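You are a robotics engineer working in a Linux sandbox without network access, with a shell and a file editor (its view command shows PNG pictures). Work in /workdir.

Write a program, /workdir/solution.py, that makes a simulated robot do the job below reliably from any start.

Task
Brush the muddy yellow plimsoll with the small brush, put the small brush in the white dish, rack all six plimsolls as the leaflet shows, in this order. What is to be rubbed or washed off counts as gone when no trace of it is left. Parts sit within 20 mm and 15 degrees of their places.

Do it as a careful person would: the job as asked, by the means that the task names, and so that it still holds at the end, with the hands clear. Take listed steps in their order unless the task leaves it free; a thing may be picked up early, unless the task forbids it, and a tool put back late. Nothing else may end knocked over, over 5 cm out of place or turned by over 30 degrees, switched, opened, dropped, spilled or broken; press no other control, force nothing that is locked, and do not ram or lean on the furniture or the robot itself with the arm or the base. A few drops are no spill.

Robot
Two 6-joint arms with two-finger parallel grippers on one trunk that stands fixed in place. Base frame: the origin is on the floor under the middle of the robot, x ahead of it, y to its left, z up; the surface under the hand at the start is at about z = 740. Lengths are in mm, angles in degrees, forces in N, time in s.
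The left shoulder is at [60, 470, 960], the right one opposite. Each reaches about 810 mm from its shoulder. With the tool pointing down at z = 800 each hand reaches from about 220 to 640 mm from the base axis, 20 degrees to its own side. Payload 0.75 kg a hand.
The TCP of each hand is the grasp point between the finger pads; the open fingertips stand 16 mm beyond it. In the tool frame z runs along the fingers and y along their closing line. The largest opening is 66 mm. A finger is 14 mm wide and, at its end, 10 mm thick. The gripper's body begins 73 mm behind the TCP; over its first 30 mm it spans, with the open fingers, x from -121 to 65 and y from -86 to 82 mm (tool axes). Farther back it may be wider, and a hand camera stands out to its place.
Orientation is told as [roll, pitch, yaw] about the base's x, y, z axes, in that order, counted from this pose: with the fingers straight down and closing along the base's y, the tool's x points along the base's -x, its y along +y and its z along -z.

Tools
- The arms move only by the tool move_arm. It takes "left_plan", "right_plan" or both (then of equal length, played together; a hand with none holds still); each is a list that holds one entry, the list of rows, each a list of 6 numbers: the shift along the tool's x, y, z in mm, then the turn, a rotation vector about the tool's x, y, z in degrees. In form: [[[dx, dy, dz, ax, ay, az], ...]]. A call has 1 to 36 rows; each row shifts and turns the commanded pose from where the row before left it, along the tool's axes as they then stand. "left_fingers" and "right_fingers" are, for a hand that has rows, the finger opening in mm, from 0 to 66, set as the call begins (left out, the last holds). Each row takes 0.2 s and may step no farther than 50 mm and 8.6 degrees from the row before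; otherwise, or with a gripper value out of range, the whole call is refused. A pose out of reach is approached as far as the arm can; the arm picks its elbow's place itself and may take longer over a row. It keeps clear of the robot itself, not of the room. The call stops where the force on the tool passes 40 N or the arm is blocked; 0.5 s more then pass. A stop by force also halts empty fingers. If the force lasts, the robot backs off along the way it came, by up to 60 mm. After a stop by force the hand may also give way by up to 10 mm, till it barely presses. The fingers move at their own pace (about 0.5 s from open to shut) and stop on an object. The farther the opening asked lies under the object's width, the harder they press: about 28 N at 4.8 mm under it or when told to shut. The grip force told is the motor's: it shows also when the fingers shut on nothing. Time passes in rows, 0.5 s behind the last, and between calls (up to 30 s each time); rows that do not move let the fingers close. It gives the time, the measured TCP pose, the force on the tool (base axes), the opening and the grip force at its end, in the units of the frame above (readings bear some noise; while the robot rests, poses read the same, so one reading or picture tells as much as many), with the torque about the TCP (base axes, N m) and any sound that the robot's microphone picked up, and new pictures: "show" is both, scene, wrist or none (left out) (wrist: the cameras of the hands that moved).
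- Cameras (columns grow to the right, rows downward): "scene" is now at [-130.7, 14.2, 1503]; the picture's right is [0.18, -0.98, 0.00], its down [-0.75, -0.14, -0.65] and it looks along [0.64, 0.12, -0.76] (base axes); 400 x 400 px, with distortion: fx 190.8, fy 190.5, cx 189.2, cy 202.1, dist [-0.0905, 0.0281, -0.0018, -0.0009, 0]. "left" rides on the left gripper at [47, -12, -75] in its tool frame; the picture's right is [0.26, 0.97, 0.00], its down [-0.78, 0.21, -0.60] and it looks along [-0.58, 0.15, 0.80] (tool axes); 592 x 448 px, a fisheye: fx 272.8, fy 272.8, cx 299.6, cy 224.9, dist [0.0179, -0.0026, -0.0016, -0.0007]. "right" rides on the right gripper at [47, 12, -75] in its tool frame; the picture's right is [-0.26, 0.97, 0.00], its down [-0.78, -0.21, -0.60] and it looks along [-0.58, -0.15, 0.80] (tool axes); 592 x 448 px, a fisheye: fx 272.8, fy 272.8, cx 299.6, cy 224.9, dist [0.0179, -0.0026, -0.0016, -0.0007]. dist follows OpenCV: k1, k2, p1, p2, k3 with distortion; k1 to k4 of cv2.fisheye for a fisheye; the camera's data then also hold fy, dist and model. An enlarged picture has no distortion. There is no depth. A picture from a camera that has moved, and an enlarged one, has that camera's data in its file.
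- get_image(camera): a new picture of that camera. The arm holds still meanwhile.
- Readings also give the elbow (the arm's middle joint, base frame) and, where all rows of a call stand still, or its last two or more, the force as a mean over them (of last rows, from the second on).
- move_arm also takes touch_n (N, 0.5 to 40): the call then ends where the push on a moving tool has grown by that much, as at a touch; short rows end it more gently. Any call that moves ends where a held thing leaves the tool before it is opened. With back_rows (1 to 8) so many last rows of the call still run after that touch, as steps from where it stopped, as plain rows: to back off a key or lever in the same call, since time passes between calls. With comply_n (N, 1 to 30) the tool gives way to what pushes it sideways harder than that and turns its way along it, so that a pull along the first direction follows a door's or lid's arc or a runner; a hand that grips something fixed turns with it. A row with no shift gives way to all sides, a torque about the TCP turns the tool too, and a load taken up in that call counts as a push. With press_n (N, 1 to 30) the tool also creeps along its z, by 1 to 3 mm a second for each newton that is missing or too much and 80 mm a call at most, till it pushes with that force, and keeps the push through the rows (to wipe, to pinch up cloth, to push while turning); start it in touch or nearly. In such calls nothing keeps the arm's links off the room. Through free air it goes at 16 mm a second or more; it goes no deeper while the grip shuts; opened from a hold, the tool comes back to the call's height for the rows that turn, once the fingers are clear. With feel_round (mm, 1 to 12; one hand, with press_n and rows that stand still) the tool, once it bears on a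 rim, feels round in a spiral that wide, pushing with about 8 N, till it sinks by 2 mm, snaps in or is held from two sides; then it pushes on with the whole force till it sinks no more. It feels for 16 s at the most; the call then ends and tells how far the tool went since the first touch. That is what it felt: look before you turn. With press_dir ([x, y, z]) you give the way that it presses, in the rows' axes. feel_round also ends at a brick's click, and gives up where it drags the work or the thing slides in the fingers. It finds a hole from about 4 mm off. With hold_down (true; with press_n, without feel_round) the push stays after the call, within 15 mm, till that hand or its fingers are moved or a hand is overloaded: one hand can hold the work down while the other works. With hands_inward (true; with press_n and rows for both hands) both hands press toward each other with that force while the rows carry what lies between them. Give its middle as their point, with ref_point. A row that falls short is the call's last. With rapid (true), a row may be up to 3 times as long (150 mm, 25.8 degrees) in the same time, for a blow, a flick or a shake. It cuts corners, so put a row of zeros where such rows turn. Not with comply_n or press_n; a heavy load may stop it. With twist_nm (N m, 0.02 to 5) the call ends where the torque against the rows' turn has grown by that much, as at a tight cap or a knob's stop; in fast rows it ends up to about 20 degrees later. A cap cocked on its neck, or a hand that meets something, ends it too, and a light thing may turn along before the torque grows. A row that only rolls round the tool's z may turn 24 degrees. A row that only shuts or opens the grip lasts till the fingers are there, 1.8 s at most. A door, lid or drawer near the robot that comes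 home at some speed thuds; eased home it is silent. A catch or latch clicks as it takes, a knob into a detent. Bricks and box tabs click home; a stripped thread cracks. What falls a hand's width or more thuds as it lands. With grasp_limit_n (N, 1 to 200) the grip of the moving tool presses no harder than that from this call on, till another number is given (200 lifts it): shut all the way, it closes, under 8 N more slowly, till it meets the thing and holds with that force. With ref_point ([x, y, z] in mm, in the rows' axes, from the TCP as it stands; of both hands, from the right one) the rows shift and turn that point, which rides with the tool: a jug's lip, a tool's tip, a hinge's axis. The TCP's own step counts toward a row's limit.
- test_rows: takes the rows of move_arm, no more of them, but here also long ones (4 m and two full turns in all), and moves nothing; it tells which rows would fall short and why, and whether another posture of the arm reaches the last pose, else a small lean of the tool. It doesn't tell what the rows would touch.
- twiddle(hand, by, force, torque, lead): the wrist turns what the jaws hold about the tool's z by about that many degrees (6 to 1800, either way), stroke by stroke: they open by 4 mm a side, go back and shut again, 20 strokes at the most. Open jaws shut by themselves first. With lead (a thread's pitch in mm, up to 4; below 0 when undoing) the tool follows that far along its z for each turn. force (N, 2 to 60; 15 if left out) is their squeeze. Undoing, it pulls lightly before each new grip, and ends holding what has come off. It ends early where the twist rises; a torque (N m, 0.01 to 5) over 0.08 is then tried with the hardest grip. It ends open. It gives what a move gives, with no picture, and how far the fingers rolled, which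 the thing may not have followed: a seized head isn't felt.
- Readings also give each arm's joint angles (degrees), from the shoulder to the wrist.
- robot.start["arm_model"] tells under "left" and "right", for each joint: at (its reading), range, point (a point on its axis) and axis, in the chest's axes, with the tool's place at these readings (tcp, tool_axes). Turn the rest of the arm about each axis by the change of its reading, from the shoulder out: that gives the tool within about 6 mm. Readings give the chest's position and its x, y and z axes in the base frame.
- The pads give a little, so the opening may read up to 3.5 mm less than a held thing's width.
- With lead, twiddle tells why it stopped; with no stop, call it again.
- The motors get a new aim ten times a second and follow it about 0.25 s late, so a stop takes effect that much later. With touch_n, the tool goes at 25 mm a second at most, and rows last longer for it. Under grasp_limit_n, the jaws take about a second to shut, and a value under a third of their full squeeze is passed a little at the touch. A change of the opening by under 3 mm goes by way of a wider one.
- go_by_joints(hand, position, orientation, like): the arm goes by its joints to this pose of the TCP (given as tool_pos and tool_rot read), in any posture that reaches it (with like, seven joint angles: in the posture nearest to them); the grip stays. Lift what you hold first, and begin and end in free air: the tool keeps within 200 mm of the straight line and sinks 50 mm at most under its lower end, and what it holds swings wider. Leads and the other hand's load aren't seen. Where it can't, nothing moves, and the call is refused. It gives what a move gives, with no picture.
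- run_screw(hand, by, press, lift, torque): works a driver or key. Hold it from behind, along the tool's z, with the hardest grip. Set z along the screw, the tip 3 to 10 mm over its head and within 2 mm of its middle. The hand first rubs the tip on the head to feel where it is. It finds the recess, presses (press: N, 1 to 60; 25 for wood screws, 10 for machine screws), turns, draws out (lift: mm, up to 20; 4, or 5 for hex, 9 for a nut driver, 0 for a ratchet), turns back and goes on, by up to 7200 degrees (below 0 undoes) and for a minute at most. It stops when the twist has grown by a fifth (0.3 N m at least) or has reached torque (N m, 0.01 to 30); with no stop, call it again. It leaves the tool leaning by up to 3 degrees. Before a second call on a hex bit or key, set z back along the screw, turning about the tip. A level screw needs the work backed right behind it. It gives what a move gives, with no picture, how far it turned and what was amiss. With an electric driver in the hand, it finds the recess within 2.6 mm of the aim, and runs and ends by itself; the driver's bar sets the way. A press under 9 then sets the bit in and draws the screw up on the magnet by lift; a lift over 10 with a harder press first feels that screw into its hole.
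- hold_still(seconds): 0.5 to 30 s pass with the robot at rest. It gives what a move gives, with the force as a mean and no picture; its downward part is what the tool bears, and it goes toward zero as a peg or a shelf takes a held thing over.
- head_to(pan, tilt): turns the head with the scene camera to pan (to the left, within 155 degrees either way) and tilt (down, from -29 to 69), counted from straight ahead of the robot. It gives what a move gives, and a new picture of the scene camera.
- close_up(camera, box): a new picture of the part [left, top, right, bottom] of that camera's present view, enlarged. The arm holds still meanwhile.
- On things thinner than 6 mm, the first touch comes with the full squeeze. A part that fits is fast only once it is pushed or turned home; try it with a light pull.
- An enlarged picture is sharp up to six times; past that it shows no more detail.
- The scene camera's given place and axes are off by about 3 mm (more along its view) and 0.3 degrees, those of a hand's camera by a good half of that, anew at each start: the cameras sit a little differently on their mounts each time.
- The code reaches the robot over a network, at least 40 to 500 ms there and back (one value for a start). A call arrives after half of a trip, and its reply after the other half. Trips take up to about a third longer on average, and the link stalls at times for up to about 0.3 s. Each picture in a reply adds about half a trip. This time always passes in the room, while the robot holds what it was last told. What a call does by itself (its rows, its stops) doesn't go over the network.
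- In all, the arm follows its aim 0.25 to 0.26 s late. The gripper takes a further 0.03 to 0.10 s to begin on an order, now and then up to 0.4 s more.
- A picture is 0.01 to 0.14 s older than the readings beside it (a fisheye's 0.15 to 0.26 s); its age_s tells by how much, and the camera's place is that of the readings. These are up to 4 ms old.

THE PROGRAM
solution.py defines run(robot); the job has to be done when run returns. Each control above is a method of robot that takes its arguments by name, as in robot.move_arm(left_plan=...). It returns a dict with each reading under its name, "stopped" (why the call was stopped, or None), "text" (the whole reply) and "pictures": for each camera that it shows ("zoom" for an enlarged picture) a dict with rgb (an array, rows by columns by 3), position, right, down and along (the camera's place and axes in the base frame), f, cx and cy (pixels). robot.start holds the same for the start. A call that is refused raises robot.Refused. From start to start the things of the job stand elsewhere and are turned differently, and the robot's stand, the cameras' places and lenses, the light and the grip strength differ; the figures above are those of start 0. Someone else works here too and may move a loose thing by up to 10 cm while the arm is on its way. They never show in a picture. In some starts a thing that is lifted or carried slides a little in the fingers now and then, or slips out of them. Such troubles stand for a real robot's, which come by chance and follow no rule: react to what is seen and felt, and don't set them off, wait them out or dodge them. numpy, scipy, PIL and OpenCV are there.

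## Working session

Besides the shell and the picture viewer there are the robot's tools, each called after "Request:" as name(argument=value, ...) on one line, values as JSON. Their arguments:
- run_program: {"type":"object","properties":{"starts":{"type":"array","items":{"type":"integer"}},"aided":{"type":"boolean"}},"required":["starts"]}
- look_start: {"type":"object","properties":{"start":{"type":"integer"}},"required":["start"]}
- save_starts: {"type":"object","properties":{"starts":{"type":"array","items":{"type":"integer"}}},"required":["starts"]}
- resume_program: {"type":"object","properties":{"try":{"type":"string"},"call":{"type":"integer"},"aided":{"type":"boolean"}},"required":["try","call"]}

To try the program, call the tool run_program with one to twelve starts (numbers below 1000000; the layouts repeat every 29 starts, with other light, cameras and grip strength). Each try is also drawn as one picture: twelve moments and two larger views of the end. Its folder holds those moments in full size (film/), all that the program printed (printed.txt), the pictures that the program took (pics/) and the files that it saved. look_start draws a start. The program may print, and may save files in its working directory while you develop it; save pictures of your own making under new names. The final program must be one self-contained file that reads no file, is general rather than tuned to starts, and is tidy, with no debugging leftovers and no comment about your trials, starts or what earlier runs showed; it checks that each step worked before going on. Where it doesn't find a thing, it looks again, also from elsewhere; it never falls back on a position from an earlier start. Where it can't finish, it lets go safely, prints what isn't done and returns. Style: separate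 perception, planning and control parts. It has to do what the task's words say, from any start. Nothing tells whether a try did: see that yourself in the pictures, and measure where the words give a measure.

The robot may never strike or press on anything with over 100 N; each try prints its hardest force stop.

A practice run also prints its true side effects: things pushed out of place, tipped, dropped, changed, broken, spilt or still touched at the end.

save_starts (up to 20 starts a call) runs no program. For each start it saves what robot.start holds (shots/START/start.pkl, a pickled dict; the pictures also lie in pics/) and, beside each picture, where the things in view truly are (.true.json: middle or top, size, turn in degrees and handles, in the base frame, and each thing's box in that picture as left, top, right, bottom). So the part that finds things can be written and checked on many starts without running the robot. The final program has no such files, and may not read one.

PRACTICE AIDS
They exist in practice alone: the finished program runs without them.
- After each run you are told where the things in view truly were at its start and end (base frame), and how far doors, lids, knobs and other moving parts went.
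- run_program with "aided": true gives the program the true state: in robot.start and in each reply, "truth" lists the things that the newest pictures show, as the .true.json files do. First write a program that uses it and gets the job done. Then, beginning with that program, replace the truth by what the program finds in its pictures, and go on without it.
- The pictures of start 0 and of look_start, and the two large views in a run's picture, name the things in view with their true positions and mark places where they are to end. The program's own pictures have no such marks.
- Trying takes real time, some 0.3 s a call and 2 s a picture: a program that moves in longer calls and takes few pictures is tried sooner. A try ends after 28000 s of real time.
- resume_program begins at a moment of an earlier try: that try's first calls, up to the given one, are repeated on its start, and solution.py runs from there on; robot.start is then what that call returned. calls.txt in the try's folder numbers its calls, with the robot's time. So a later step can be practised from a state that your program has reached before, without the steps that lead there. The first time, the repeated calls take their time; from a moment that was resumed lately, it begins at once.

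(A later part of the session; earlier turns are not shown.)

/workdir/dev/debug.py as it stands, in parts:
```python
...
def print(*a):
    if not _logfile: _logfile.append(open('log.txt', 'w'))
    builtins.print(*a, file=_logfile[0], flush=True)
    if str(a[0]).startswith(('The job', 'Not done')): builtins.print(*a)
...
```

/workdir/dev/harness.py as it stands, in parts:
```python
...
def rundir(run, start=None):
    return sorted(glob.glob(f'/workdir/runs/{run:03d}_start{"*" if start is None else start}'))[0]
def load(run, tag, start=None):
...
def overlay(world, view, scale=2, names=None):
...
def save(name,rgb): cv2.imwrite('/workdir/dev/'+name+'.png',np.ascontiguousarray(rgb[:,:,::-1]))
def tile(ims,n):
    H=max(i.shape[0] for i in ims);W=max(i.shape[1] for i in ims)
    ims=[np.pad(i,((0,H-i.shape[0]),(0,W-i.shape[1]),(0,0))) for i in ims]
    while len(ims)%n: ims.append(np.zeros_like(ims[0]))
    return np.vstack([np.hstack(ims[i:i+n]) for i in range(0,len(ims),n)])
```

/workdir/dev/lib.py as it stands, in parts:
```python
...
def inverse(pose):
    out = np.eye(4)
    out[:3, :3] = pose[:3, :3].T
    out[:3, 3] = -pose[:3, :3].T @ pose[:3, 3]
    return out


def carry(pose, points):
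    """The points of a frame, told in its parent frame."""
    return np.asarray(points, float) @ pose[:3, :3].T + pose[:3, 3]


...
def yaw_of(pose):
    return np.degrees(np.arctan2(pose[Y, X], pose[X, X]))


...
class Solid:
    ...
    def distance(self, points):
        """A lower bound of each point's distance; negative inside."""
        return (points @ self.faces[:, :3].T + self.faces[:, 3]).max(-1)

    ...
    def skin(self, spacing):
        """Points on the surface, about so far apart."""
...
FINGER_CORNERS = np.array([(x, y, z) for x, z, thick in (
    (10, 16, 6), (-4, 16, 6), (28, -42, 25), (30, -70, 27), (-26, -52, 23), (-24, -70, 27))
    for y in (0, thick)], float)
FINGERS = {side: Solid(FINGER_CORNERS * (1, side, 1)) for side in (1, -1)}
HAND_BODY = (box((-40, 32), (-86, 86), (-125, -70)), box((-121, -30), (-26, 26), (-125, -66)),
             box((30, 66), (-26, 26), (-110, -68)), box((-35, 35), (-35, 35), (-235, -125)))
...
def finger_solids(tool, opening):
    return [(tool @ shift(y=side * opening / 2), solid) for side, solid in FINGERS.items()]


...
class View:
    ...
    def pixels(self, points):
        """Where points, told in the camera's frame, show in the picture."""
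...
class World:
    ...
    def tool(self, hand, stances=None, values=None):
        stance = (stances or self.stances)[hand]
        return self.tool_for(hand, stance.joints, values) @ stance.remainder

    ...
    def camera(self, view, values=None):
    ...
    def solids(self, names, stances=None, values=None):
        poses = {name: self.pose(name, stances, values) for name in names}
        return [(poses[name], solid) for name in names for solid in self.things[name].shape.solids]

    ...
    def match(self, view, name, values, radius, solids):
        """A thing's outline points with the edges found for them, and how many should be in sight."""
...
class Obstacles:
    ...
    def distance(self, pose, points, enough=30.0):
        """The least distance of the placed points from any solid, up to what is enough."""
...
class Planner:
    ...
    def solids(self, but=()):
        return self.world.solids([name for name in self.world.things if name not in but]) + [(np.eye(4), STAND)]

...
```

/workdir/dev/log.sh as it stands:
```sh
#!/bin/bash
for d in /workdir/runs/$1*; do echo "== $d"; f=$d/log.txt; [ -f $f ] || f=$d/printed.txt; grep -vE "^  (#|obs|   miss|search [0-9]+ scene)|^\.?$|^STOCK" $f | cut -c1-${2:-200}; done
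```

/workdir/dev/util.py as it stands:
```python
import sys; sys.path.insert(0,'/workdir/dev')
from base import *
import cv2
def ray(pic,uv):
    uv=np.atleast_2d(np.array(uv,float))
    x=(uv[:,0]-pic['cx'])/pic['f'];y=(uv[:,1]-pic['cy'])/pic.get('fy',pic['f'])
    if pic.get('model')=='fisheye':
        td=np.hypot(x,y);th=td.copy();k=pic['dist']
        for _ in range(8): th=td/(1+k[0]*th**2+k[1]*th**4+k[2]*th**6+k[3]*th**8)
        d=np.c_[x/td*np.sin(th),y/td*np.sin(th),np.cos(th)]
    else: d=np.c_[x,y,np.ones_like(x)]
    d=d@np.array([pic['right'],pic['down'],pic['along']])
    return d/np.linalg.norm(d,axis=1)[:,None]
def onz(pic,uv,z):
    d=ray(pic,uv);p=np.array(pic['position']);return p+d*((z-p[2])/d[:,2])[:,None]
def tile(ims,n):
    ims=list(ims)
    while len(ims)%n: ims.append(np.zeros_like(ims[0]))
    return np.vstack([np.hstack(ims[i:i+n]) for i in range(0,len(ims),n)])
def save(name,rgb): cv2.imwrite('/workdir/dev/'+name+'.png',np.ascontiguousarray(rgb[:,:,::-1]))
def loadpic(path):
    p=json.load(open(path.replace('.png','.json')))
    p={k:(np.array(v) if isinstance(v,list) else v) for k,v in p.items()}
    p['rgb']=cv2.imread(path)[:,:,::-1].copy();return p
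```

View /workdir/runs/032_start32/film.png

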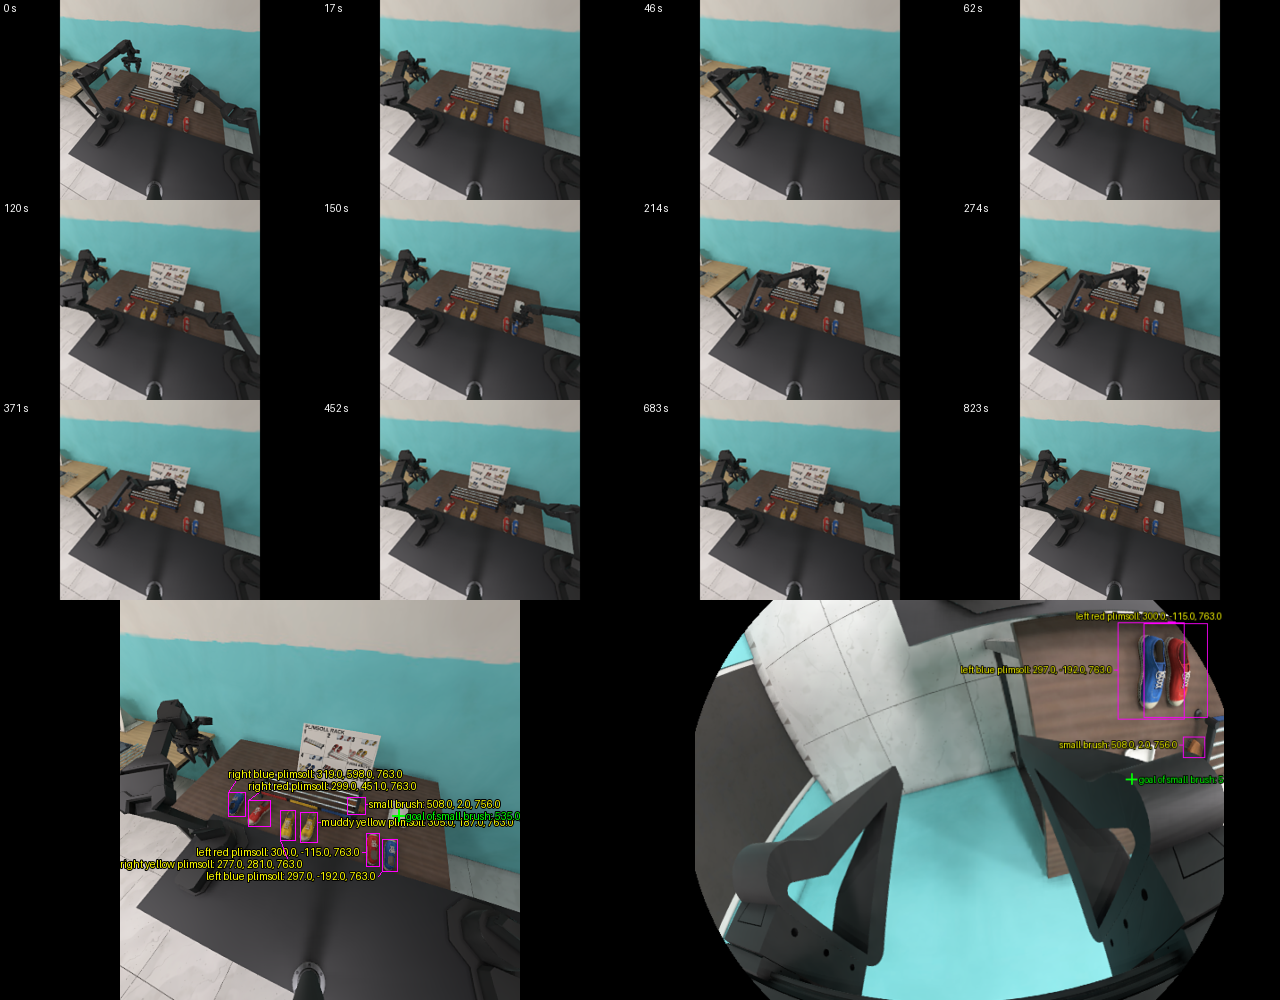

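```bash
cd /workdir; sed -n '198,300p' runs/032_start32/log.txt | grep -vE "^  #" | cut -c1-200 | head -70; cat dev/sheet.py; cat dev/harness.py
```

```text
PUSH right open 57 [452.  -54.4 771.6] -> [490.9 -70.4 771.6] axis [ 0.2  0.3 -0.9] from (508,4,0 y57 t0) expect (526,-1,0 y83 t0) [19s]
     miss [-1.5 -0.8  0.3] q [-32. -25. 110.  -4.  96. -32.] run [-77.3 -79.2  64.5 -10.7  24.9  15.3] lag [-0.14 -0.53 -0.38 -0.12  0.19  0.18]
     miss [ 0.4 -0.2  3.2] q [  47.   38.   78.   -0.   44. -137.] run [  72.1   66.3  -33.9   -0.3  -52.4 -109.6] lag [ 0.22 -0.17 -0.93 -0.28 -0.27  0.24]
  obs 41 right rack:111/140 dish:21/21 lrp:42/44 rbp:14/26 brush:49/51
     miss [-2.5 -0.4  0.1] q [  47.   39.   80.   -0.   41. -136.] run [ 0.   1.5  0.6 -0.4 -1.9  0.4] lag [ 0.12 -0.   -0.48 -0.27  0.03  0.37]
  obs 42 right rack:92/121 dish:16/16 lrp:42/43 rbp:15/22 brush:48/51
     miss [0.7 3.  8.8] q [  47.   44.   80.   -1.   35. -137.] run [-0.1  6.3 -0.2 -0.4 -6.5  0.3] lag [ 0.03  0.72 -0.87 -0.3  -0.14  1.19]
     miss [1.1 3.4 8.7] q [  47.   44.   80.   -0.   35. -137.] run [-0.1  0.9 -0.1 -0.2  0.   0.9] lag [-0.02  1.09 -0.81 -0.59 -0.09  1.67]
trouble: the right arm stopped: stopped in row 9 (right hand): the force on the tool passed its limit at 40 N (the readings are from after the stop); the commanded pose is now the measured one
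     miss [1.4 4.3 9.7] q [  45.   44.   79.    3.   37. -144.] run [-0.5 -0.8  1.5  0.3 -0.6 -0.7] lag [-0.14 -1.17  0.11 -0.3   0.43 -0.23]
     miss [ 3.4  1.3 11.6] q [  45.   36.   77.    3.   45. -142.] run [ 0.  -6.7 -2.4 -0.6  9.1  0.8] lag [-0.02 -0.95 -1.05 -0.02  0.89 -0.44]
     miss [-2.9 -0.9 -1.1] q [-26. -28. 113.  -0.  96. -26.] run [-70.6 -64.1  35.6  -2.9  51.6 115.4] lag [ 0.46 -0.59 -0.25 -0.    0.16  0.55]
  obs 43 scene dish:94/94 lrp:55/55 lbp:38/38
  obs 44 scene dish:24/24 lrp:95/95 lbp:94/98
  obs 45 scene rack:67/74 rrp:98/103 ryp:72/77 rbp:86/98
  obs 46 scene rack:98/105 lyp:97/107 ryp:99/104
  obs 47 scene rack:66/74 rrp:66/69 lyp:97/107 ryp:99/104
  obs 48 scene dish:24/24 lrp:95/95 lbp:95/98
  obs 49 scene rack:17/19 rrp:89/95 rbp:87/98
  obs 50 scene rack:86/86 lrp:31/31 brush:52/61
STOCK rack(483,253,0 y0 t1) leaflet(650,177,0 y2 t0) dish(535,-211,0 y-3 t0) lrp(302,-112,0 y8 t0) rrp(299,452,-0 y165 t0) lyp(306,189,0 y-178 t0) ryp(278,283,0 y-171 t0) lbp(300,-190,-1 y1 t0) rbp(31
PUSH right open 57 [422.4 -25.5 777.9] -> [483.4 -50.6 777.9] axis [-0.   0.5 -0.9] from (508,5,0 y56 t0) expect (534,2,0 y93 t0) [18s]
     miss [-3.4 -1.2 -6.4] q [ 44.  39.  79.  30.  46. -66.] run [ 69.2  67.2 -34.4  30.8 -49.8 -40.2] lag [-0.01 -0.07 -1.39  0.32  0.1  -0.28]
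  obs 51 right rack:122/145 rrp:23/33 lyp:16/17 rbp:26/26 brush:48/48
     miss [-0.7  2.7  0.4] q [ 44.  40.  79.  32.  45. -68.] run [-0.3  1.  -0.   1.1 -1.3 -1.9] lag [-0.02 -0.06 -1.1   0.17  0.04  0.19]
  obs 52 right rack:134/145 rrp:23/31 lyp:16/16 rbp:26/26 brush:48/48
trouble: the right arm stopped: stopped in row 12 (right hand): the force on the tool passed its limit at 46 N (the readings are from after the stop); the commanded pose is now the measured one
     miss [ 3.2  2.7 10.9] q [ 43.  34.  76.  30.  51. -64.] run [ 0.  -6.4 -3.1 -4.8  8.1  7. ] lag [ 0.09 -1.11 -0.79 -0.48  0.55  0.56]
     miss [-0.3  0.8 -0.6] q [-25. -28. 113.  -0.  96. -26.] run [-68.6 -62.7  35.9 -29.9  45.5  37.2] lag [ 0.02 -0.41 -0.38 -0.    0.51  0.05]
  obs 53 scene dish:94/94 lrp:55/55 lbp:38/38
  obs 54 scene dish:24/24 lrp:95/95 lbp:93/98
  obs 55 scene rack:68/74 rrp:97/103 ryp:72/77 rbp:85/98
  obs 56 scene rack:98/105 lyp:97/107 ryp:99/104
  obs 57 scene rack:66/74 rrp:65/69 lyp:97/107 ryp:99/104
  obs 58 scene dish:24/24 lrp:95/95 lbp:96/98
  obs 59 scene rack:17/19 rrp:90/95 rbp:87/98
  obs 60 scene rack:86/86 lrp:29/29 brush:51/61
STOCK rack(484,253,0 y0 t1) leaflet(650,177,0 y2 t0) dish(536,-211,0 y-3 t0) lrp(302,-112,0 y8 t0) rrp(299,452,-0 y165 t0) lyp(306,189,0 y-178 t0) ryp(278,283,0 y-171 t0) lbp(300,-190,-1 y1 t0) rbp(31
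PUSH right open 57 [454.6 -51.3 773.1] -> [499.  -69.5 773.1] axis [ 0.2  0.3 -0.9] from (508,5,0 y56 t0) expect (528,-0,0 y83 t0) [17s]
     miss [-0.6  2.5 -3.2] q [47. 39. 76. -1. 45. 45.] run [ 71.9  67.  -35.7  -0.3 -51.5  69.6] lag [-0.21 -0.87  0.04  0.27 -0.92 -0.55]
  obs 61 right rack:41/41 leaflet:10/12 dish:27/27 brush:41/41
     miss [-0.7  5.3  2.4] q [47. 40. 76. -0. 43. 44.] run [-0.3  0.4  1.7  0.3 -2.6 -0.9] lag [-0.24 -0.73  0.86 -0.02 -1.04 -0.16]
     miss [-3.8  0.3 -5.1] q [47. 40. 78. -1. 42. 44.] run [-0.4 -0.3  1.  -0.3 -0.6 -0.2] lag [-0.17 -1.87 -0.48 -0.07  0.   -0.2 ]
  obs 62 right rack:33/33 leaflet:8/12 dish:21/22 brush:42/42
trouble: the right arm stopped: stopped in row 13 (right hand): the force on the tool passed its limit at 48 N (the readings are from after the stop); the commanded pose is now the measured one
     miss [-0.1 -0.3  5.3] q [47. 34. 76. -0. 48. 42.] run [ 0.  -6.1 -3.5  0.1  9.6 -0.1] lag [ 0.02 -0.95 -1.04 -0.05  0.7  -1.01]
     miss [ 0.4  0.5 -0.3] q [-25. -28. 112.  -0.  97. -27.] run [-72.  -62.4  36.2   0.2  48.3 -68.5] lag [ 0.1  -0.73 -0.06  0.06  0.26  0.23]
  obs 63 scene dish:94/94 lrp:55/55 lbp:38/38
  obs 64 scene dish:24/24 lrp:95/95 lbp:93/98
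  obs 65 scene rack:67/74 rrp:98/103 ryp:72/77 rbp:88/98
  obs 66 scene rack:98/105 lyp:97/107 ryp:99/104
  obs 67 scene rack:66/74 rrp:66/69 lyp:97/107 ryp:99/104
  obs 68 scene dish:26/26 lrp:95/95 lbp:94/98
  obs 69 scene rack:17/19 rrp:89/95 rbp:87/98
  obs 70 scene rack:86/86 lrp:29/29 brush:52/60
STOCK rack(484,253,0 y0 t1) leaflet(650,177,0 y2 t0) dish(536,-211,0 y-3 t0) lrp(302,-112,0 y8 t0) rrp(299,452,-0 y165 t0) lyp(306,189,0 y-178 t0) ryp(278,283,0 y-171 t0) lbp(300,-190,-1 y1 t0) rbp(31
PUSH right open 57 [448.7 -51.5 771.6] -> [493.1 -69.7 771.6] axis [ 0.2  0.3 -0.9] from (509,5,0 y56 t0) expect (528,-0,0 y83 t0) [19s]
     miss [ 2.9 -1.7 -0.7] q [  47.   38.   78.   -1.   43. -136.] run [  72.4   65.9  -33.8   -0.7  -52.9 -108.9] lag [ 0.35 -0.47 -0.67 -0.39 -0.24  0.64]
  obs 71 right rack:117/139 dish:20/20 lrp:40/42 rbp:13/25 brush:49/51
     miss [0.6 0.4 1. ] q [  47.   39.   79.   -1.   41. -136.] run [ 0.4  1.2  0.5 -0.3 -1.3  0.5] lag [ 0.2  -0.26 -0.32 -0.19  0.03  0.34]
  obs 72 right rack:106/127 dish:14/14 lrp:39/41 rbp:19/24 brush:49/51
trouble: the right arm stopped: stopped in row 10 (right hand): the force on the tool passed its limit at 42 N (the readings are from after the stop); the commanded pose is now the measured one
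     miss [-0.3  0.8  6. ] q [  47.   33.   77.   -1.   48. -137.] run [ 0.  -6.2 -3.5  0.1  9.7 -0.1] lag [-0.06 -1.06 -0.84 -0.05  0.49 -0.6 ]
     miss [-0.3  2.9  2.6] q [-25. -28. 112.  -0.  97. -26.] run [-72.4 -61.7  35.2   0.2  48.4 110.8] lag [-0.34 -0.5   0.33 -0.02 -0.37 -0.11]
  obs 73 scene dish:94/94 lrp:55/55 lbp:38/38
  obs 74 scene dish:24/24 lrp:95/95 lbp:94/98
  obs 75 scene rack:68/74 rrp:98/103 ryp:72/77 rbp:85/98
  obs 76 scene rack:98/105 lyp:97/107 ryp:99/104
  obs 77 scene rack:67/74 rrp:66/69 lyp:97/107 ryp:99/104
  obs 78 scene dish:24/24 lrp:95/95 lbp:94/98
import sys; sys.path.insert(0,'/workdir/dev')
from util import *
import glob
run=glob.glob(f'/workdir/runs/{int(sys.argv[1]):03d}_*')[int(os.environ.get('K',0))] if sys.argv[1].isdigit() else sys.argv[1]
ims=[]
for a in sys.argv[2:]:
    f=f'{run}/obs{int(a):03d}.jpg' if a.isdigit() else sorted(glob.glob(f'{run}/{a}*'))[-1]
    im=cv2.imread(f)[:,:,::-1];k=min(592/im.shape[1],448/im.shape[0]);im=cv2.resize(im,None,fx=k,fy=k)
    c=np.zeros((448,592,3),np.uint8);c[:im.shape[0],:im.shape[1]]=im;cv2.putText(c,a,(3,14),0,.5,(255,255,0));ims.append(c)
save('m',tile(ims,min(3,len(ims))))
import sys,time,pickle,json; sys.path.insert(0,'/workdir/dev')
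exec(open('/workdir/dev/lib.py').read())
np.set_printoptions(precision=1,suppress=True,linewidth=190)
LAY=pickle.load(open('/workdir/dev/layouts.pkl','rb'))
def stance(hand,tool,opening=66):
    s=Stance.__new__(Stance);s.tool=tool;s.joints=joints_for(hand,tool);s.opening=opening;s.remainder=np.eye(4);return s
def make(s):
    w=World();w.stances={h:stance(h,PARKED[h]) for h in HANDS}
    for n,p in LAY[s].items():
        if n=='leaflet': p=p.copy();p[0,3]=max(p[0,3],LAY[s]['rack'][0,3]+92)
        w.put(n,SHAPES[n],p,w.FOUND)
    w.note_ground()
    return w,Planner(w)

import glob
def rundir(run, start=None):
    return sorted(glob.glob(f'/workdir/runs/{run:03d}_start{"*" if start is None else start}'))[0]
def load(run, tag, start=None):
    st=pickle.load(open(f"{rundir(run,start)}/{tag if isinstance(tag,str) else 'obs%03d'%tag}.pkl",'rb'))
    def S(d):
        s=Stance.__new__(Stance);s.__dict__.update(d);return s
    w=World();w.values,w.spread,w.slots=st['values'],st['spread'],st['slots']
    w.things={n:Thing(n,SHAPES[n],a,h) for n,(a,h) in st['things'].items()}
    w.stances={h:S(d) for h,d in st['stances'].items()}
    v=None
    if 'view' in st:
        v=View.__new__(View);v.__dict__.update(st['view']);v.stances={h:S(d) for h,d in st['view_stances'].items()}
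        v.rgb=cv2.imdecode(st['rgb'],1);v.covered=cv2.imdecode(st['covered'],0).astype(np.float32);v.tints=tints_of(v.rgb,w.table_colour(v))
    return w,v
def overlay(world, view, scale=2, names=None):
    im = cv2.resize(view.rgb, None, fx=scale, fy=scale)
    for name in names or world.things:
        local = world.seen_from(view, [name], world.values)[0]
        for tint, p, o, a in world.things[name].shape.edges(inverse(local)[:3, 3]):
            q = carry(local, p)
            for uv in view.pixels(q[unit(q)[:, 2] > 0.2]):
                cv2.circle(im, tuple(np.clip(np.round((uv + .5) * scale - .5), -999, 9999).astype(int)), 1, (0, 255, 0), -1)
    return im
def save(name,rgb): cv2.imwrite('/workdir/dev/'+name+'.png',np.ascontiguousarray(rgb[:,:,::-1]))
def tile(ims,n):
    H=max(i.shape[0] for i in ims);W=max(i.shape[1] for i in ims)
    ims=[np.pad(i,((0,H-i.shape[0]),(0,W-i.shape[1]),(0,0))) for i in ims]
    while len(ims)%n: ims.append(np.zeros_like(ims[0]))
    return np.vstack([np.hstack(ims[i:i+n]) for i in range(0,len(ims),n)])
```

```bash
cd /workdir; cat > dev/t40.py <<'E'
import sys; sys.path.insert(0,'/workdir/dev')
from harness import *
ims=[]
for k in map(int,sys.argv[3:]):
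    w,v=load(int(sys.argv[1]),k,int(sys.argv[2]))
    im=overlay(w,v,2)
    cam=inverse(w.camera(v))
    for pose,solid in finger_solids(w.tool(v.camera,v.stances),v.stances[v.camera].opening):
        P=carry(cam@pose,FINGER_CORNERS*(1,np.sign(solid.middle[1]),1))
        for uv in v.pixels(P): cv2.circle(im,tuple(np.round((uv+.5)*2-.5).astype(int)),3,(255,0,255),-1)
    for pose,solid in w.solids(['rack']):
        for uv in v.pixels(carry(cam@pose,solid.corners)): cv2.circle(im,tuple(np.clip(np.round((uv+.5)*2-.5),-999,9999).astype(int)),2,(255,0,0),-1)
    ims.append(im[200:800,200:1000]); print(k,w.tool(v.camera,v.stances)[:3,3],w.values[w.slots[v.camera]],w.pose('rack')[:3,3],yaw_of(w.pose('rack')))
save('m',tile(ims,2))
E
python3 dev/t40.py 32 32 42 52 62 72
```

```text
42 [449.1 -54.9 827. ] [ 0.1 -0.2  0.7  0.  -1.3  1.1  0.6  1.1  0.2  0.4 -0.1  0.   1.4  2.3 -0.9 -0.1 -0.2 -0. ] [483.5 252.8 740.1] 0.1449686254242736
52 [421.6 -22.6 834.4] [ 0.1 -0.3  0.8 -0.  -1.3  1.1  1.1  1.   0.3  0.4 -0.   0.   1.3  2.5 -0.7 -0.1 -0.2 -0. ] [483.5 252.8 740. ] 0.13753815396688773
62 [450.6 -51.1 824.1] [ 0.1 -0.2  0.8 -0.  -1.3  1.1  1.   1.  -0.2  0.4 -0.1  0.   1.6  2.4 -1.4 -0.1 -0.2 -0. ] [483.6 252.8 740. ] 0.1392530255228521
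72 [449.1 -51.1 828.2] [ 0.1 -0.2  0.8 -0.  -1.3  1.1  1.2  1.  -0.4  0.4 -0.1  0.   1.5  2.4 -1.6 -0.1 -0.2 -0. ] [483.6 252.8 739.9] 0.15103007409183117
```

View /workdir/dev/m.png

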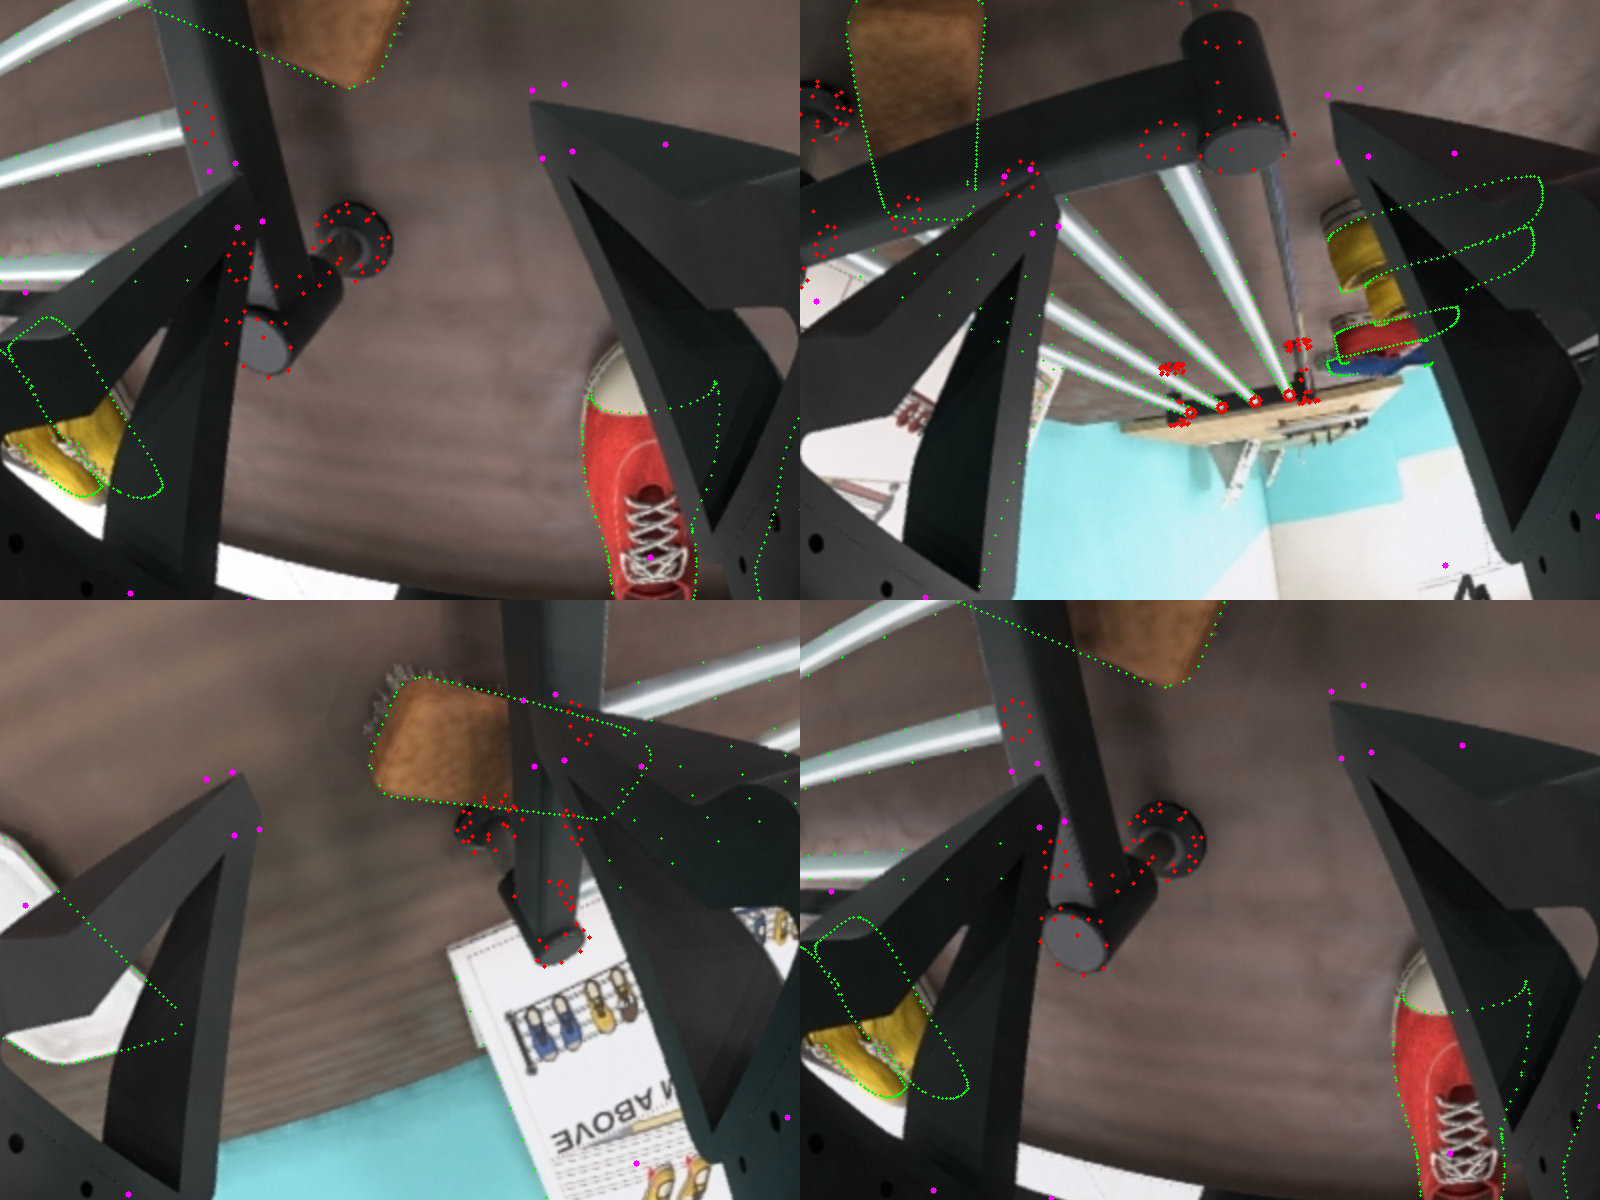

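```bash
cd /workdir; for s in 66 49 54 53 57; do dev/log.sh 032_start$s 170 | grep -vE "^(PLACED|MUD|SCRUB|LEG|STOP|  search)" ; done; for s in 66 49 54; do grep -B4 "^trouble: the .* arm stopped" runs/032_start$s/log.txt | grep -E "^  #" | cut -c1-130; done
```

```text
== /workdir/runs/032_start66
PUSH right open 20 [ 565.4 -170.8  777. ] -> [ 565.4 -131.8  777. ] axis [-0.   0.3 -1. ] from (551,-139,0 y-171 t0) expect (551,-105,0 y-172 t0) [7s]
PUSH right open 57 [ 505.6 -106.7  775. ] -> [ 505.6 -157.7  775. ] axis [-0.  0. -1.] from (552,-139,0 y-171 t0) expect (559,-178,0 y-150 t0) [15s]
PUSHED to (561,-177,-0 y33 t0)
PUSH right open 57 [ 515.3 -144.5  773.4] -> [ 515.2 -189.5  773.4] axis [ 0.2 -0.3 -0.9] from (561,-177,0 y33 t0) expect (574,-202,0 y42 t0) [14s]
PUSHED to (576,-205,-0 y44 t0)
PUSH right open 57 [ 516.4 -258.9  773.1] -> [ 567.4 -258.9  773.1] axis [ 0.2  0.3 -0.9] from (576,-205,0 y44 t0) expect (599,-213,0 y68 t0) [15s]
trouble: the right arm stopped: stopped in row 8 (right hand): the force on the tool passed its limit at 40 N (the readings are from after the stop); the commanded pose i
PUSH right open 57 [ 515.8 -258.9  773.1] -> [ 545.8 -259.   773.1] axis [ 0.2  0.3 -0.9] from (576,-205,0 y44 t0) expect (588,-207,0 y56 t0) [14s]
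trouble: the right arm stopped: stopped in row 6 (right hand): the force on the tool passed its limit at 43 N (the readings are from after the stop); the commanded pose i
PUSH right open 20 [ 506. -231.  777.] -> [ 544.8 -247.1  777. ] axis [ 0.   0.3 -1. ] from (576,-205,0 y44 t0) expect (597,-205,0 y66 t0) [23s]
PUSHED to (603,-205,-0 y63 t0)
PUSH right open 57 [ 557.2 -259.4  771.4] -> [ 590.4 -273.2  771.4] axis [ 0.   0.3 -1. ] from (603,-205,0 y63 t0) expect (619,-209,0 y83 t0) [20s]
PUSHED to (621,-209,-0 y-99 t0)
NEAR obs54 brush least 0.84 False (620,-209,-0 y-99 t0) [0.6s]
NEAR obs55 brush least 0.81 True (621,-209,-1 y-100 t0) [0.7s]
NEAR obs74 brush least 0.86 True (618,-381,1 y162 t0) [0.8s]
NEAR obs79 rrp least 0.84 True (565,176,116 y2 t14) [0.8s]
NEAR obs87 lrp least 0.86 False (400,-100,29 y-23 t0) [0.7s]
trouble: the left arm stopped: stopped in row 10 (left hand): the held thing left the tool; the commanded pose is now the measured one
the left yellow plimsoll has slipped out of the left hand
NEAR obs125 lyp least 0.86 False (376,8,66 y-136 t1) [0.7s]
NEAR obs126 lyp least 0.74 True (579,85,126 y-3 t1) [0.7s]
NEAR obs128 lyp least 0.86 False (580,84,93 y-1 t0) [0.7s]
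trouble: the left arm stopped: stopped in row 11 (left hand): the held thing left the tool; the commanded pose is now the measured one
the right blue plimsoll has slipped out of the left hand
NEAR obs149 rbp least 0.71 True (347,-8,56 y94 t9) [0.7s]
trouble: the left hand can't reach that far
The job is done.
CPU 330.38984451799996
== /workdir/runs/032_start49
PUSH right open 57 [543.7 -91.  771.6] -> [ 566.3 -143.3  771.6] axis [ 0.2  0.3 -0.9] from (600,-82,0 y177 t0) expect (614,-110,0 y-148 t0) [3s]
trouble: the right arm stopped: stopped in row 11 (right hand): the force on the tool passed its limit at 46 N (the readings are from after the stop); the commanded pose 
PUSH right open 57 [547.5 -90.8 773.1] -> [ 570.  -143.1  773.1] axis [ 0.2  0.3 -0.9] from (599,-82,0 y177 t0) expect (611,-110,0 y-147 t0) [2s]
PUSHED to (613,-111,-0 y-154 t0)
NEAR obs34 brush least 0.84 False (613,-110,-0 y-154 t0) [0.6s]
NEAR obs35 brush least 0.86 False (614,-110,-0 y-154 t0) [0.6s]
NEAR obs48 brush least 0.87 False (554,-241,77 y167 t2) [0.7s]
NEAR obs50 brush least 0.84 False (554,-245,1 y166 t0) [0.7s]
NEAR obs51 rrp least 0.62 True (299,386,-0 y171 t0) [0.6s]
trouble: the right red plimsoll lies otherwise than was thought
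NEAR obs63 rrp least 0.86 False (299,386,70 y172 t0) [0.8s]
NEAR obs75 lrp least 0.83 False (324,-123,68 y-45 t0) [0.7s]
NEAR obs76 lrp least 0.86 False (523,415,133 y1 t0) [0.7s]
NEAR obs77 lrp least 0.83 False (524,414,93 y1 t1) [0.8s]
trouble: the left blue plimsoll has slid in the left hand
The job is done.
CPU 149.729850502
== /workdir/runs/032_start54
PUSH right open 0 [ 552.6 -128.2  776.5] -> [ 506.2 -175.1  776.5] axis [ 0.2  0.3 -0.9] from (491,-137,0 y165 t0) expect (454,-145,0 y140 t0) [3s]
NEAR obs19 brush least 0.62 False (491,-136,-0 y165 t0) [0.5s]
NEAR obs20 brush least 0.62 False (491,-136,-0 y165 t0) [0.5s]
trouble: the right arm stopped: stopped in row 11 (right hand): the force on the tool passed its limit at 48 N (the readings are from after the stop); the commanded pose 
PUSH right open 57 [ 555.4 -157.9  771.6] -> [ 477.9 -190.4  771.6] axis [ 0.2  0.3 -0.9] from (491,-136,0 y166 t0) expect (459,-172,0 y141 t0) [3s]
PUSHED to (446,-164,-0 y-41 t0)
NEAR obs37 brush least 0.85 False (447,-163,-0 y-41 t0) [0.7s]
NEAR obs38 brush least 0.87 False (447,-163,-1 y-41 t0) [0.6s]
NEAR obs83 ryp least 0.84 False (280,209,72 y-174 t0) [0.7s]
NEAR obs84 ryp least 0.82 False (475,115,131 y-0 t1) [0.7s]
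The job is done.
CPU 138.536099354
== /workdir/runs/032_start53
PUSH right open 0 [563.  -75.5 776.5] -> [ 522.8 -115.9  776.5] axis [ 0.2  0.3 -0.9] from (553,-103,0 y165 t0) expect (542,-139,0 y-179 t0) [3s]
PUSHED to (541,-140,-0 y12 t0)
NEAR obs18 brush least 0.87 False (542,-140,-0 y12 t0) [0.6s]
NEAR obs19 brush least 0.87 False (542,-140,-0 y12 t0) [0.7s]
NEAR obs20 brush least 0.71 False (542,-141,66 y12 t1) [0.7s]
NEAR obs36 brush least 0.65 True (633,-228,31 y-16 t4) [0.7s]
NEAR obs38 brush least 0.62 True (602,-219,3 y-12 t0) [0.7s]
NEAR obs58 lyp least 0.62 True (368,161,0 y172 t0) [0.7s]
trouble: the left yellow plimsoll lies otherwise than was thought
NEAR obs82 rbp least 0.62 False (374,530,73 y-28 t0) [0.7s]
NEAR obs83 rbp least 0.62 False (529,3,134 y0 t0) [0.7s]
NEAR obs84 rbp least 0.70 False (532,1,93 y0 t1) [0.7s]
The job is done.
CPU 102.499370421
== /workdir/runs/032_start57
PUSH right open 0 [544.3 -73.  776.5] -> [ 523.8 -123.   776.5] axis [ 0.2  0.3 -0.9] from (524,-103,0 y-179 t0) expect (514,-145,0 y170 t0) [3s]
PUSHED to (511,-150,-0 y-9 t0)
NEAR obs23 brush least 0.87 False (512,-149,-0 y-9 t0) [0.6s]
NEAR obs24 brush least 0.86 False (512,-150,-1 y-9 t0) [0.6s]
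NEAR obs34 brush least 0.73 True (299,113,70 y88 t12) [0.7s]
NEAR obs38 brush least 0.69 True (545,-257,76 y-4 t1) [0.7s]
NEAR obs41 brush least 0.87 False (545,-260,1 y-6 t0) [0.7s]
NEAR obs64 ryp least 0.86 False (528,169,92 y0 t1) [0.7s]
The job is done.
CPU 112.79090215000001
  #78 t298 right rows 5 pos [523.3, -263.3, 778.4] F [-11.3, -6.4, 18.1] w 56.6 g 0.1 
  #79 t301 right rows 17 pos [534.3, -260.2, 782.5] F [6.8, 0.9, 2.6] w 56.9 g 0.1 stopped in row 8 (right hand): the force on the
  #97 t358 right rows 6 pos [523.9, -262.0, 779.3] F [-15.6, -7.7, 14.6] w 56.7 g 0.1 
  #98 t360 right rows 11 pos [529.8, -260.1, 781.3] F [3.6, -0.3, 4.6] w 56.7 g 0.1 stopped in row 6 (right hand): the force on th
  #271 t881 left rows 7 pos [401.3, 27.6, 768.1] F [-0.5, 0.0, 1.9] w 55.2 g 0.1 
  #272 t883 left rows 4 pos [400.9, 28.0, 767.2] F [-7.4, 7.5, 2.6] w 39.8 g 32.8 
  #273 t886 left rows 11 pos [402.5, 30.1, 834.6] F [-3.1, 2.5, 1.8] w 0.0 g 25.2 stopped in row 10 (left hand): the held thing le
  #360 t1113 left rows 7 pos [402.1, 429.6, 767.9] F [1.2, 0.6, 3.2] w 54.8 g 0.0 
  #361 t1114 left rows 4 pos [401.8, 429.8, 767.1] F [0.0, -0.1, 5.0] w 41.1 g 32.9 
  #362 t1118 left rows 11 pos [403.9, 430.0, 838.2] F [-0.8, -0.1, -0.1] w 0.0 g 22.3 stopped in row 11 (left hand): the held thin
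  #32 t90 right rows 1 pos [544.0, -105.7, 824.7] F [2.1, 2.5, 2.7] w 56.7 g 0.1 
  #33 t94 right rows 16 pos [546.1, -105.9, 812.4] F [-1.8, -1.5, 6.0] w 57.3 g 0.1 stopped in row 11 (right hand): the force on t
  #37 t99 right rows 1 pos [560.1, -133.1, 840.6] F [-0.5, -0.4, 3.1] w 0.0 g 25.5 
  #38 t103 right rows 16 pos [560.6, -134.4, 824.5] F [-2.7, -1.5, 0.0] w 0.0 g 0.0 stopped in row 11 (right hand): the force on t
```

```bash
cd /workdir; cat > dev/t41.py <<'E'
import sys,re; sys.path.insert(0,'/workdir/dev')
from harness import *
names=['bar']*4+['rail']+(['plate']+['leg','foot']*2)*2
for run,start in [(32,32),(32,66),(32,49),(32,54)]:
    L=open(rundir(run,start)+'/log.txt').read().splitlines()
    obs=None
    for i,l in enumerate(L):
        m=re.match(r'  obs (\d+) (left|right)',l)
        if m: obs=int(m[1])
        m=re.match(r'  #(\d+) t\d+ (\w+) rows \d+ pos (\[.*?\]) F (\[.*?\]) w ([\d.]+)',l)
        if m and obs and (np.linalg.norm(eval(m[4]))>17 and eval(m[4])[2]>9 or 'passed its limit' in l):
            w,v=load(run,obs,start);h=m[2]
            T=w.tool(h);T[:3,3]+=np.array(eval(m[3]))-w.stances[h].tool[:3,3]
            res=[]
            for pn,P in [('f+',FINGERS[1].skin(2)+(0,float(m[5])/2,0)),('f-',FINGERS[-1].skin(2)-(0,float(m[5])/2,0))]+[(f'b{k}',s.skin(6)) for k,s in enumerate(HAND_BODY)]:
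                for nm,(pose,s) in list(zip(names,w.solids(['rack'])))+[('leaf',w.solids(['leaflet'])[0])]:
                    d=s.distance(carry(inverse(pose)@T,P));k=d.argmin();res.append((d[k],pn,nm,P[k]-(0,np.sign(P[k,1])*float(m[5])/2*(pn[0]=='f'),0)))
            res.sort(key=lambda r:r[0])
            print(start,m[1],'STOP' if 'limit' in l else 'F'+m[4],T[:3,3],' | '.join(f"{d:.1f} {a} {b} {p}" for d,a,b,p in res[:2]))
E
python3 dev/t41.py
```

```text
32 77 F[-9.8, 11.6, 10.3] [470.8  57.9 782.7] 0.8 f- bar [ 13.3   0.  -19.7] | 1.1 f+ bar [ 21.   18.5 -22.1]
32 78 STOP [473.6  48.5 782.9] -3.1 f+ bar [ 21.   18.5 -22.1] | -0.2 f- bar [ 13.3   0.  -19.7]
32 106 F[-8.4, -10.1, 12.8] [452.8 -51.6 780.1] 2.8 f- plate [ 17.1 -15.2 -12.2] | 7.7 f- leg [-19.5 -17.9 -31.8]
32 107 F[-10.8, -11.8, 16.4] [453.2 -51.2 780. ] 2.6 f- plate [ 17.1 -15.2 -12.2] | 8.0 f- leg [-19.5 -17.9 -31.8]
32 108 STOP [457.6 -51.2 780. ] 2.0 f- plate [ 13.1 -15.2 -12.2] | 10.8 f- leg [-20.1 -18.4 -33.6]
32 125 STOP [420.7 -25.2 818.6] 3.4 f- plate [-4. -6. 16.] | 10.2 f+ leg [-4.  0. 16.]
32 142 STOP [455.2 -49.5 814.1] 1.9 f+ plate [ 9.2  6.  16. ] | 14.3 f+ bar [11.3  8.2  9.4]
32 158 STOP [449.1 -51.1 813.6] 3.2 f- plate [-2.8 -6.  16. ] | 15.8 f- bar [11.1 -7.6 11. ]
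32 174 STOP [451.1 -34.  818.1] 4.4 f+ plate [ 3.3  6.5 14.3] | 15.9 f+ leg [16.8 11.6 -5.8]
32 190 STOP [452.3 -32.6 817.6] 2.6 f- plate [10. -6. 16.] | 14.8 f- bar [13.2 -9.8  4.4]
32 207 STOP [449.3 -50.9 812.1] 3.2 f- plate [-4. -6. 16.] | 15.5 f- bar [13.2 -9.8  4.4]
66 78 F[-11.3, -6.4, 18.1] [ 517.2 -260.2  777.6] 3.5 f+ leg [ 7.4 12.5 -3.9] | 6.6 f+ plate [ 8.8 13.6 -7.2]
66 79 STOP [ 528.2 -257.1  781.7] -0.1 f+ leg [ 14.4  17.8 -20.3] | 2.9 f+ plate [ 13.4  16.3 -15.5]
66 97 F[-15.6, -7.7, 14.6] [ 517.8 -258.7  778.7] 2.0 f+ leg [ 7.9 13.1 -5.5] | 5.0 f+ plate [ 9.1 13.1 -5.5]
66 98 STOP [ 523.7 -256.8  780.7] -0.1 f+ leg [ 11.8  16.2 -15.6] | 2.8 f+ plate [ 11.   14.7 -10.5]
49 33 STOP [542.8 -89.7 814. ] 3.2 f- plate [-4. -6. 16.] | 15.5 f- bar [11.4 -8.7  7.7]
49 51 F[-20.9, -16.7, 13.4] [550.6 -89.6 778.9] 1.8 f+ plate [ 17.3  17.9 -20.5] | 13.8 f+ bar [ 23.4  22.3 -33.7]
54 38 STOP [ 552.5 -128.4  817.6] 2.8 f- leg [-2.2 -7.1 12.7] | 5.9 f- plate [-0.9 -7.6 11. ]
```

```bash
cd /workdir; cat dev/t36.py; cat dev/both.sh; cat dev/sub.py; cat dev/t12.py; rm -rf bak/src_ctx8; cp -r src bak/src_ctx8
```

```text
# closed loop with noise
exec(open('/workdir/dev/harness.py').read())
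src=open('/workdir/dev/t10.py').read()
exec(src[src.index('def draw'):src.index('ims=[]')])
def execute(pp,p,rng,sd):
    fr=pp.chart.frame; back=inverse(fr); s,e=back@p.start,back@p.end
    k=[i for i,(t,o,_) in enumerate(pp.attitudes) if o==p.opening and abs(t[2,3]-s[2,3])<.1 and abs(t[:3,:3]-s[:3,:3]).max()<1e-3][0]
    a=s[0,3]+1j*s[1,3];bb=e[0,3]+1j*e[1,3];err=(rng.normal(size=2)@(1,1j))*sd
    way=np.array([(bb-a)/abs(bb-a)]);at=np.array([0j]);an=pp.state[2:3].copy()
    pp.FRICTION=rng.uniform(0,.35);pp.gyration*=rng.uniform(.85,1.1);least=min(pp.look_up(at,an)[0][0],0)
    for h in np.linspace(a,bb,int(abs(bb-a)))+err:
        at0,an0=at,an
        for f in (0,1):
            sp=np.exp(1j*an);m,t=pp.yielding((pp.tips[k,f][None]+(h-at)[:,None])/sp[:,None],way/sp);at=at+m*sp;an=an+t
        if pp.look_up(at,an)[0][0]<least: at,an=at0,an0;print('    jam');break
    return fr@flat(at[0].real,at[0].imag,0,np.degrees(an[0]))
ims=[];rng=np.random.default_rng(int(sys.argv[2]))
for a in sys.argv[3:]:
    s=int(a.rstrip('ybm'))
    name={'y':'right yellow plimsoll','b':'right blue plimsoll','m':'left yellow plimsoll'}.get(a[-1],'brush')
    w,pl=make(s);pose0=w.pose(name)
    if 'n' in sys.argv[1]: [w.forget(n) for n in PLIMSOLLS if n!=name]
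    for k in range(12):
        c=pl.taking(name,pl.options(name)).min()
        if c<5: break
        t0=time.time();pp=PushPlanner(pl,name);t1=time.time();p=pp.plan()
        print(f'  {a} {k} prospect {pp.look_up(np.array([0j]),pp.state[2:])[1][0]:.0f} times {t1-t0:.0f} {time.time()-t1:.0f}',flush=True)
        im=draw(w,name,p,pose0);cv2.putText(im,f'{a} {k} '+(f'{p.hand} o{p.opening} z{(p.start[:3,2]).round(2)}' if p else ''),(3,14),0,.45,(0,0,0));ims.append(cv2.resize(im,None,fx=.7,fy=.7,interpolation=cv2.INTER_AREA))
        cl=None if p and p.hopeful else pl.clearing_leg(name)
        if cl: print('    clear',cl[0],cl[1].hand,cl[1].cost,cl[1].place.where(w)[:2,3]);w.put(cl[0],SHAPES[cl[0]],cl[1].place.where(w),w.FOUND);continue
        if not p: break
        w.put(name,SHAPES[name],execute(pp,p,rng,2.5),w.FOUND)
    print(a,'pushes',k,'taking',round(c,1),flush=True)
save(sys.argv[1],tile(ims,6))
python3 -c "
import cv2,numpy as np
a,b=cv2.imread('/workdir/dev/m.png'),cv2.imread('/workdir/dev/m2.png');cv2.imwrite('/workdir/dev/m.png',np.vstack([a,b]))"
def sub(path, old, new, count=1):
    s = open(path).read()
    assert s.count(old) >= 1, (path, old)
    open(path, 'w').write(s.replace(old, new) if count == 0 else s.replace(old, new, count))
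g='src/p1_geometry.py'; sh='src/p2_shapes.py'; w='src/p3_perception.py'; p='src/p4a_planning.py'; b='src/p4b_pushing.py'; c='src/p5_control.py'; j='src/p6_job.py'
exec(open('/workdir/dev/harness.py').read())
M='left yellow plimsoll'
def d(q): return f"({q[0,3]:.0f},{q[1,3]:.0f},{q[2,3]-740:.0f},{yaw_of(q):.0f})"
def room(w,pl,name,log):
    for k in range(6):
        t0=time.time()
        c=pl.taking(name,pl.options(name)).min()
        if c<5: return
        p=PushPlanner(pl,name).plan()
        log.append(f'PUSH({name},{c:.1f},{time.time()-t0:.0f}s)')
        if not p: return
        w.put(name,SHAPES[name],p.outcome,w.FOUND)
def bring(w,pl,name,goals,log):
    for k in range(4):
        room(w,pl,name,log)
        t0=time.time()
        g=goals()
        if not g: log.append('NOGOAL');return
        leg=pl.next_leg(name,g)
        q=leg.place.where(w);br=leg.place.contact is not None
        log.append(f"{''.join(x[0] for x in name.split())}:{leg.hand[0]}{leg.cost:.1f}"+('' if leg.final else "@"+d(q))+(f'[{time.time()-t0:.0f}s]' if time.time()-t0>3 else '')+(f' x{leg.grasp[0,3]:.0f} c{leg.place.contact:.0f} b{yaw_of(leg.place.pose):.0f} n{len(g)}' if br else ''))
        if not np.isfinite(leg.cost): log.append('FAIL');return
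        if br: return leg
        w.put(name,SHAPES[name],q,w.FOUND)
        if leg.final: return leg
    log.append('FAIL')
import builtins;_p=print
def print(*a,**k): pass
for s in map(int,sys.argv[1:]):
    w,pl=make(s);log=[]
    room(w,pl,'brush',log)
    t0=time.time();stop=pl.brushing_stop(M)
    log.append(f"{d(w.pose(M))}STOP{d(stop.where(w)) if stop else '-'}[{time.time()-t0:.0f}s]")
    if stop: bring(w,pl,M,lambda:[stop],log)
    leg=bring(w,pl,'brush',lambda:pl.brushing_places(M),log)
    if leg: w.put('brush',BRUSH,inverse(leg.grasp),w.IN_HAND,leg.hand)
    bring(w,pl,'brush',lambda:[Place('dish',flat(0,0,DISH_FLOOR,a)) for a in (0,180)],log)
    for n,sh in sorted(PLIMSOLLS.items(),key=lambda i:(COLOURS.index(i[1].colour),gap(w.pose('rack')@RACK.place_of(i[1]),w.pose(i[0]))[0])): bring(w,pl,n,lambda:[Place('rack',RACK.place_of(sh))],log)
    _p(s,*log,flush=True)
```

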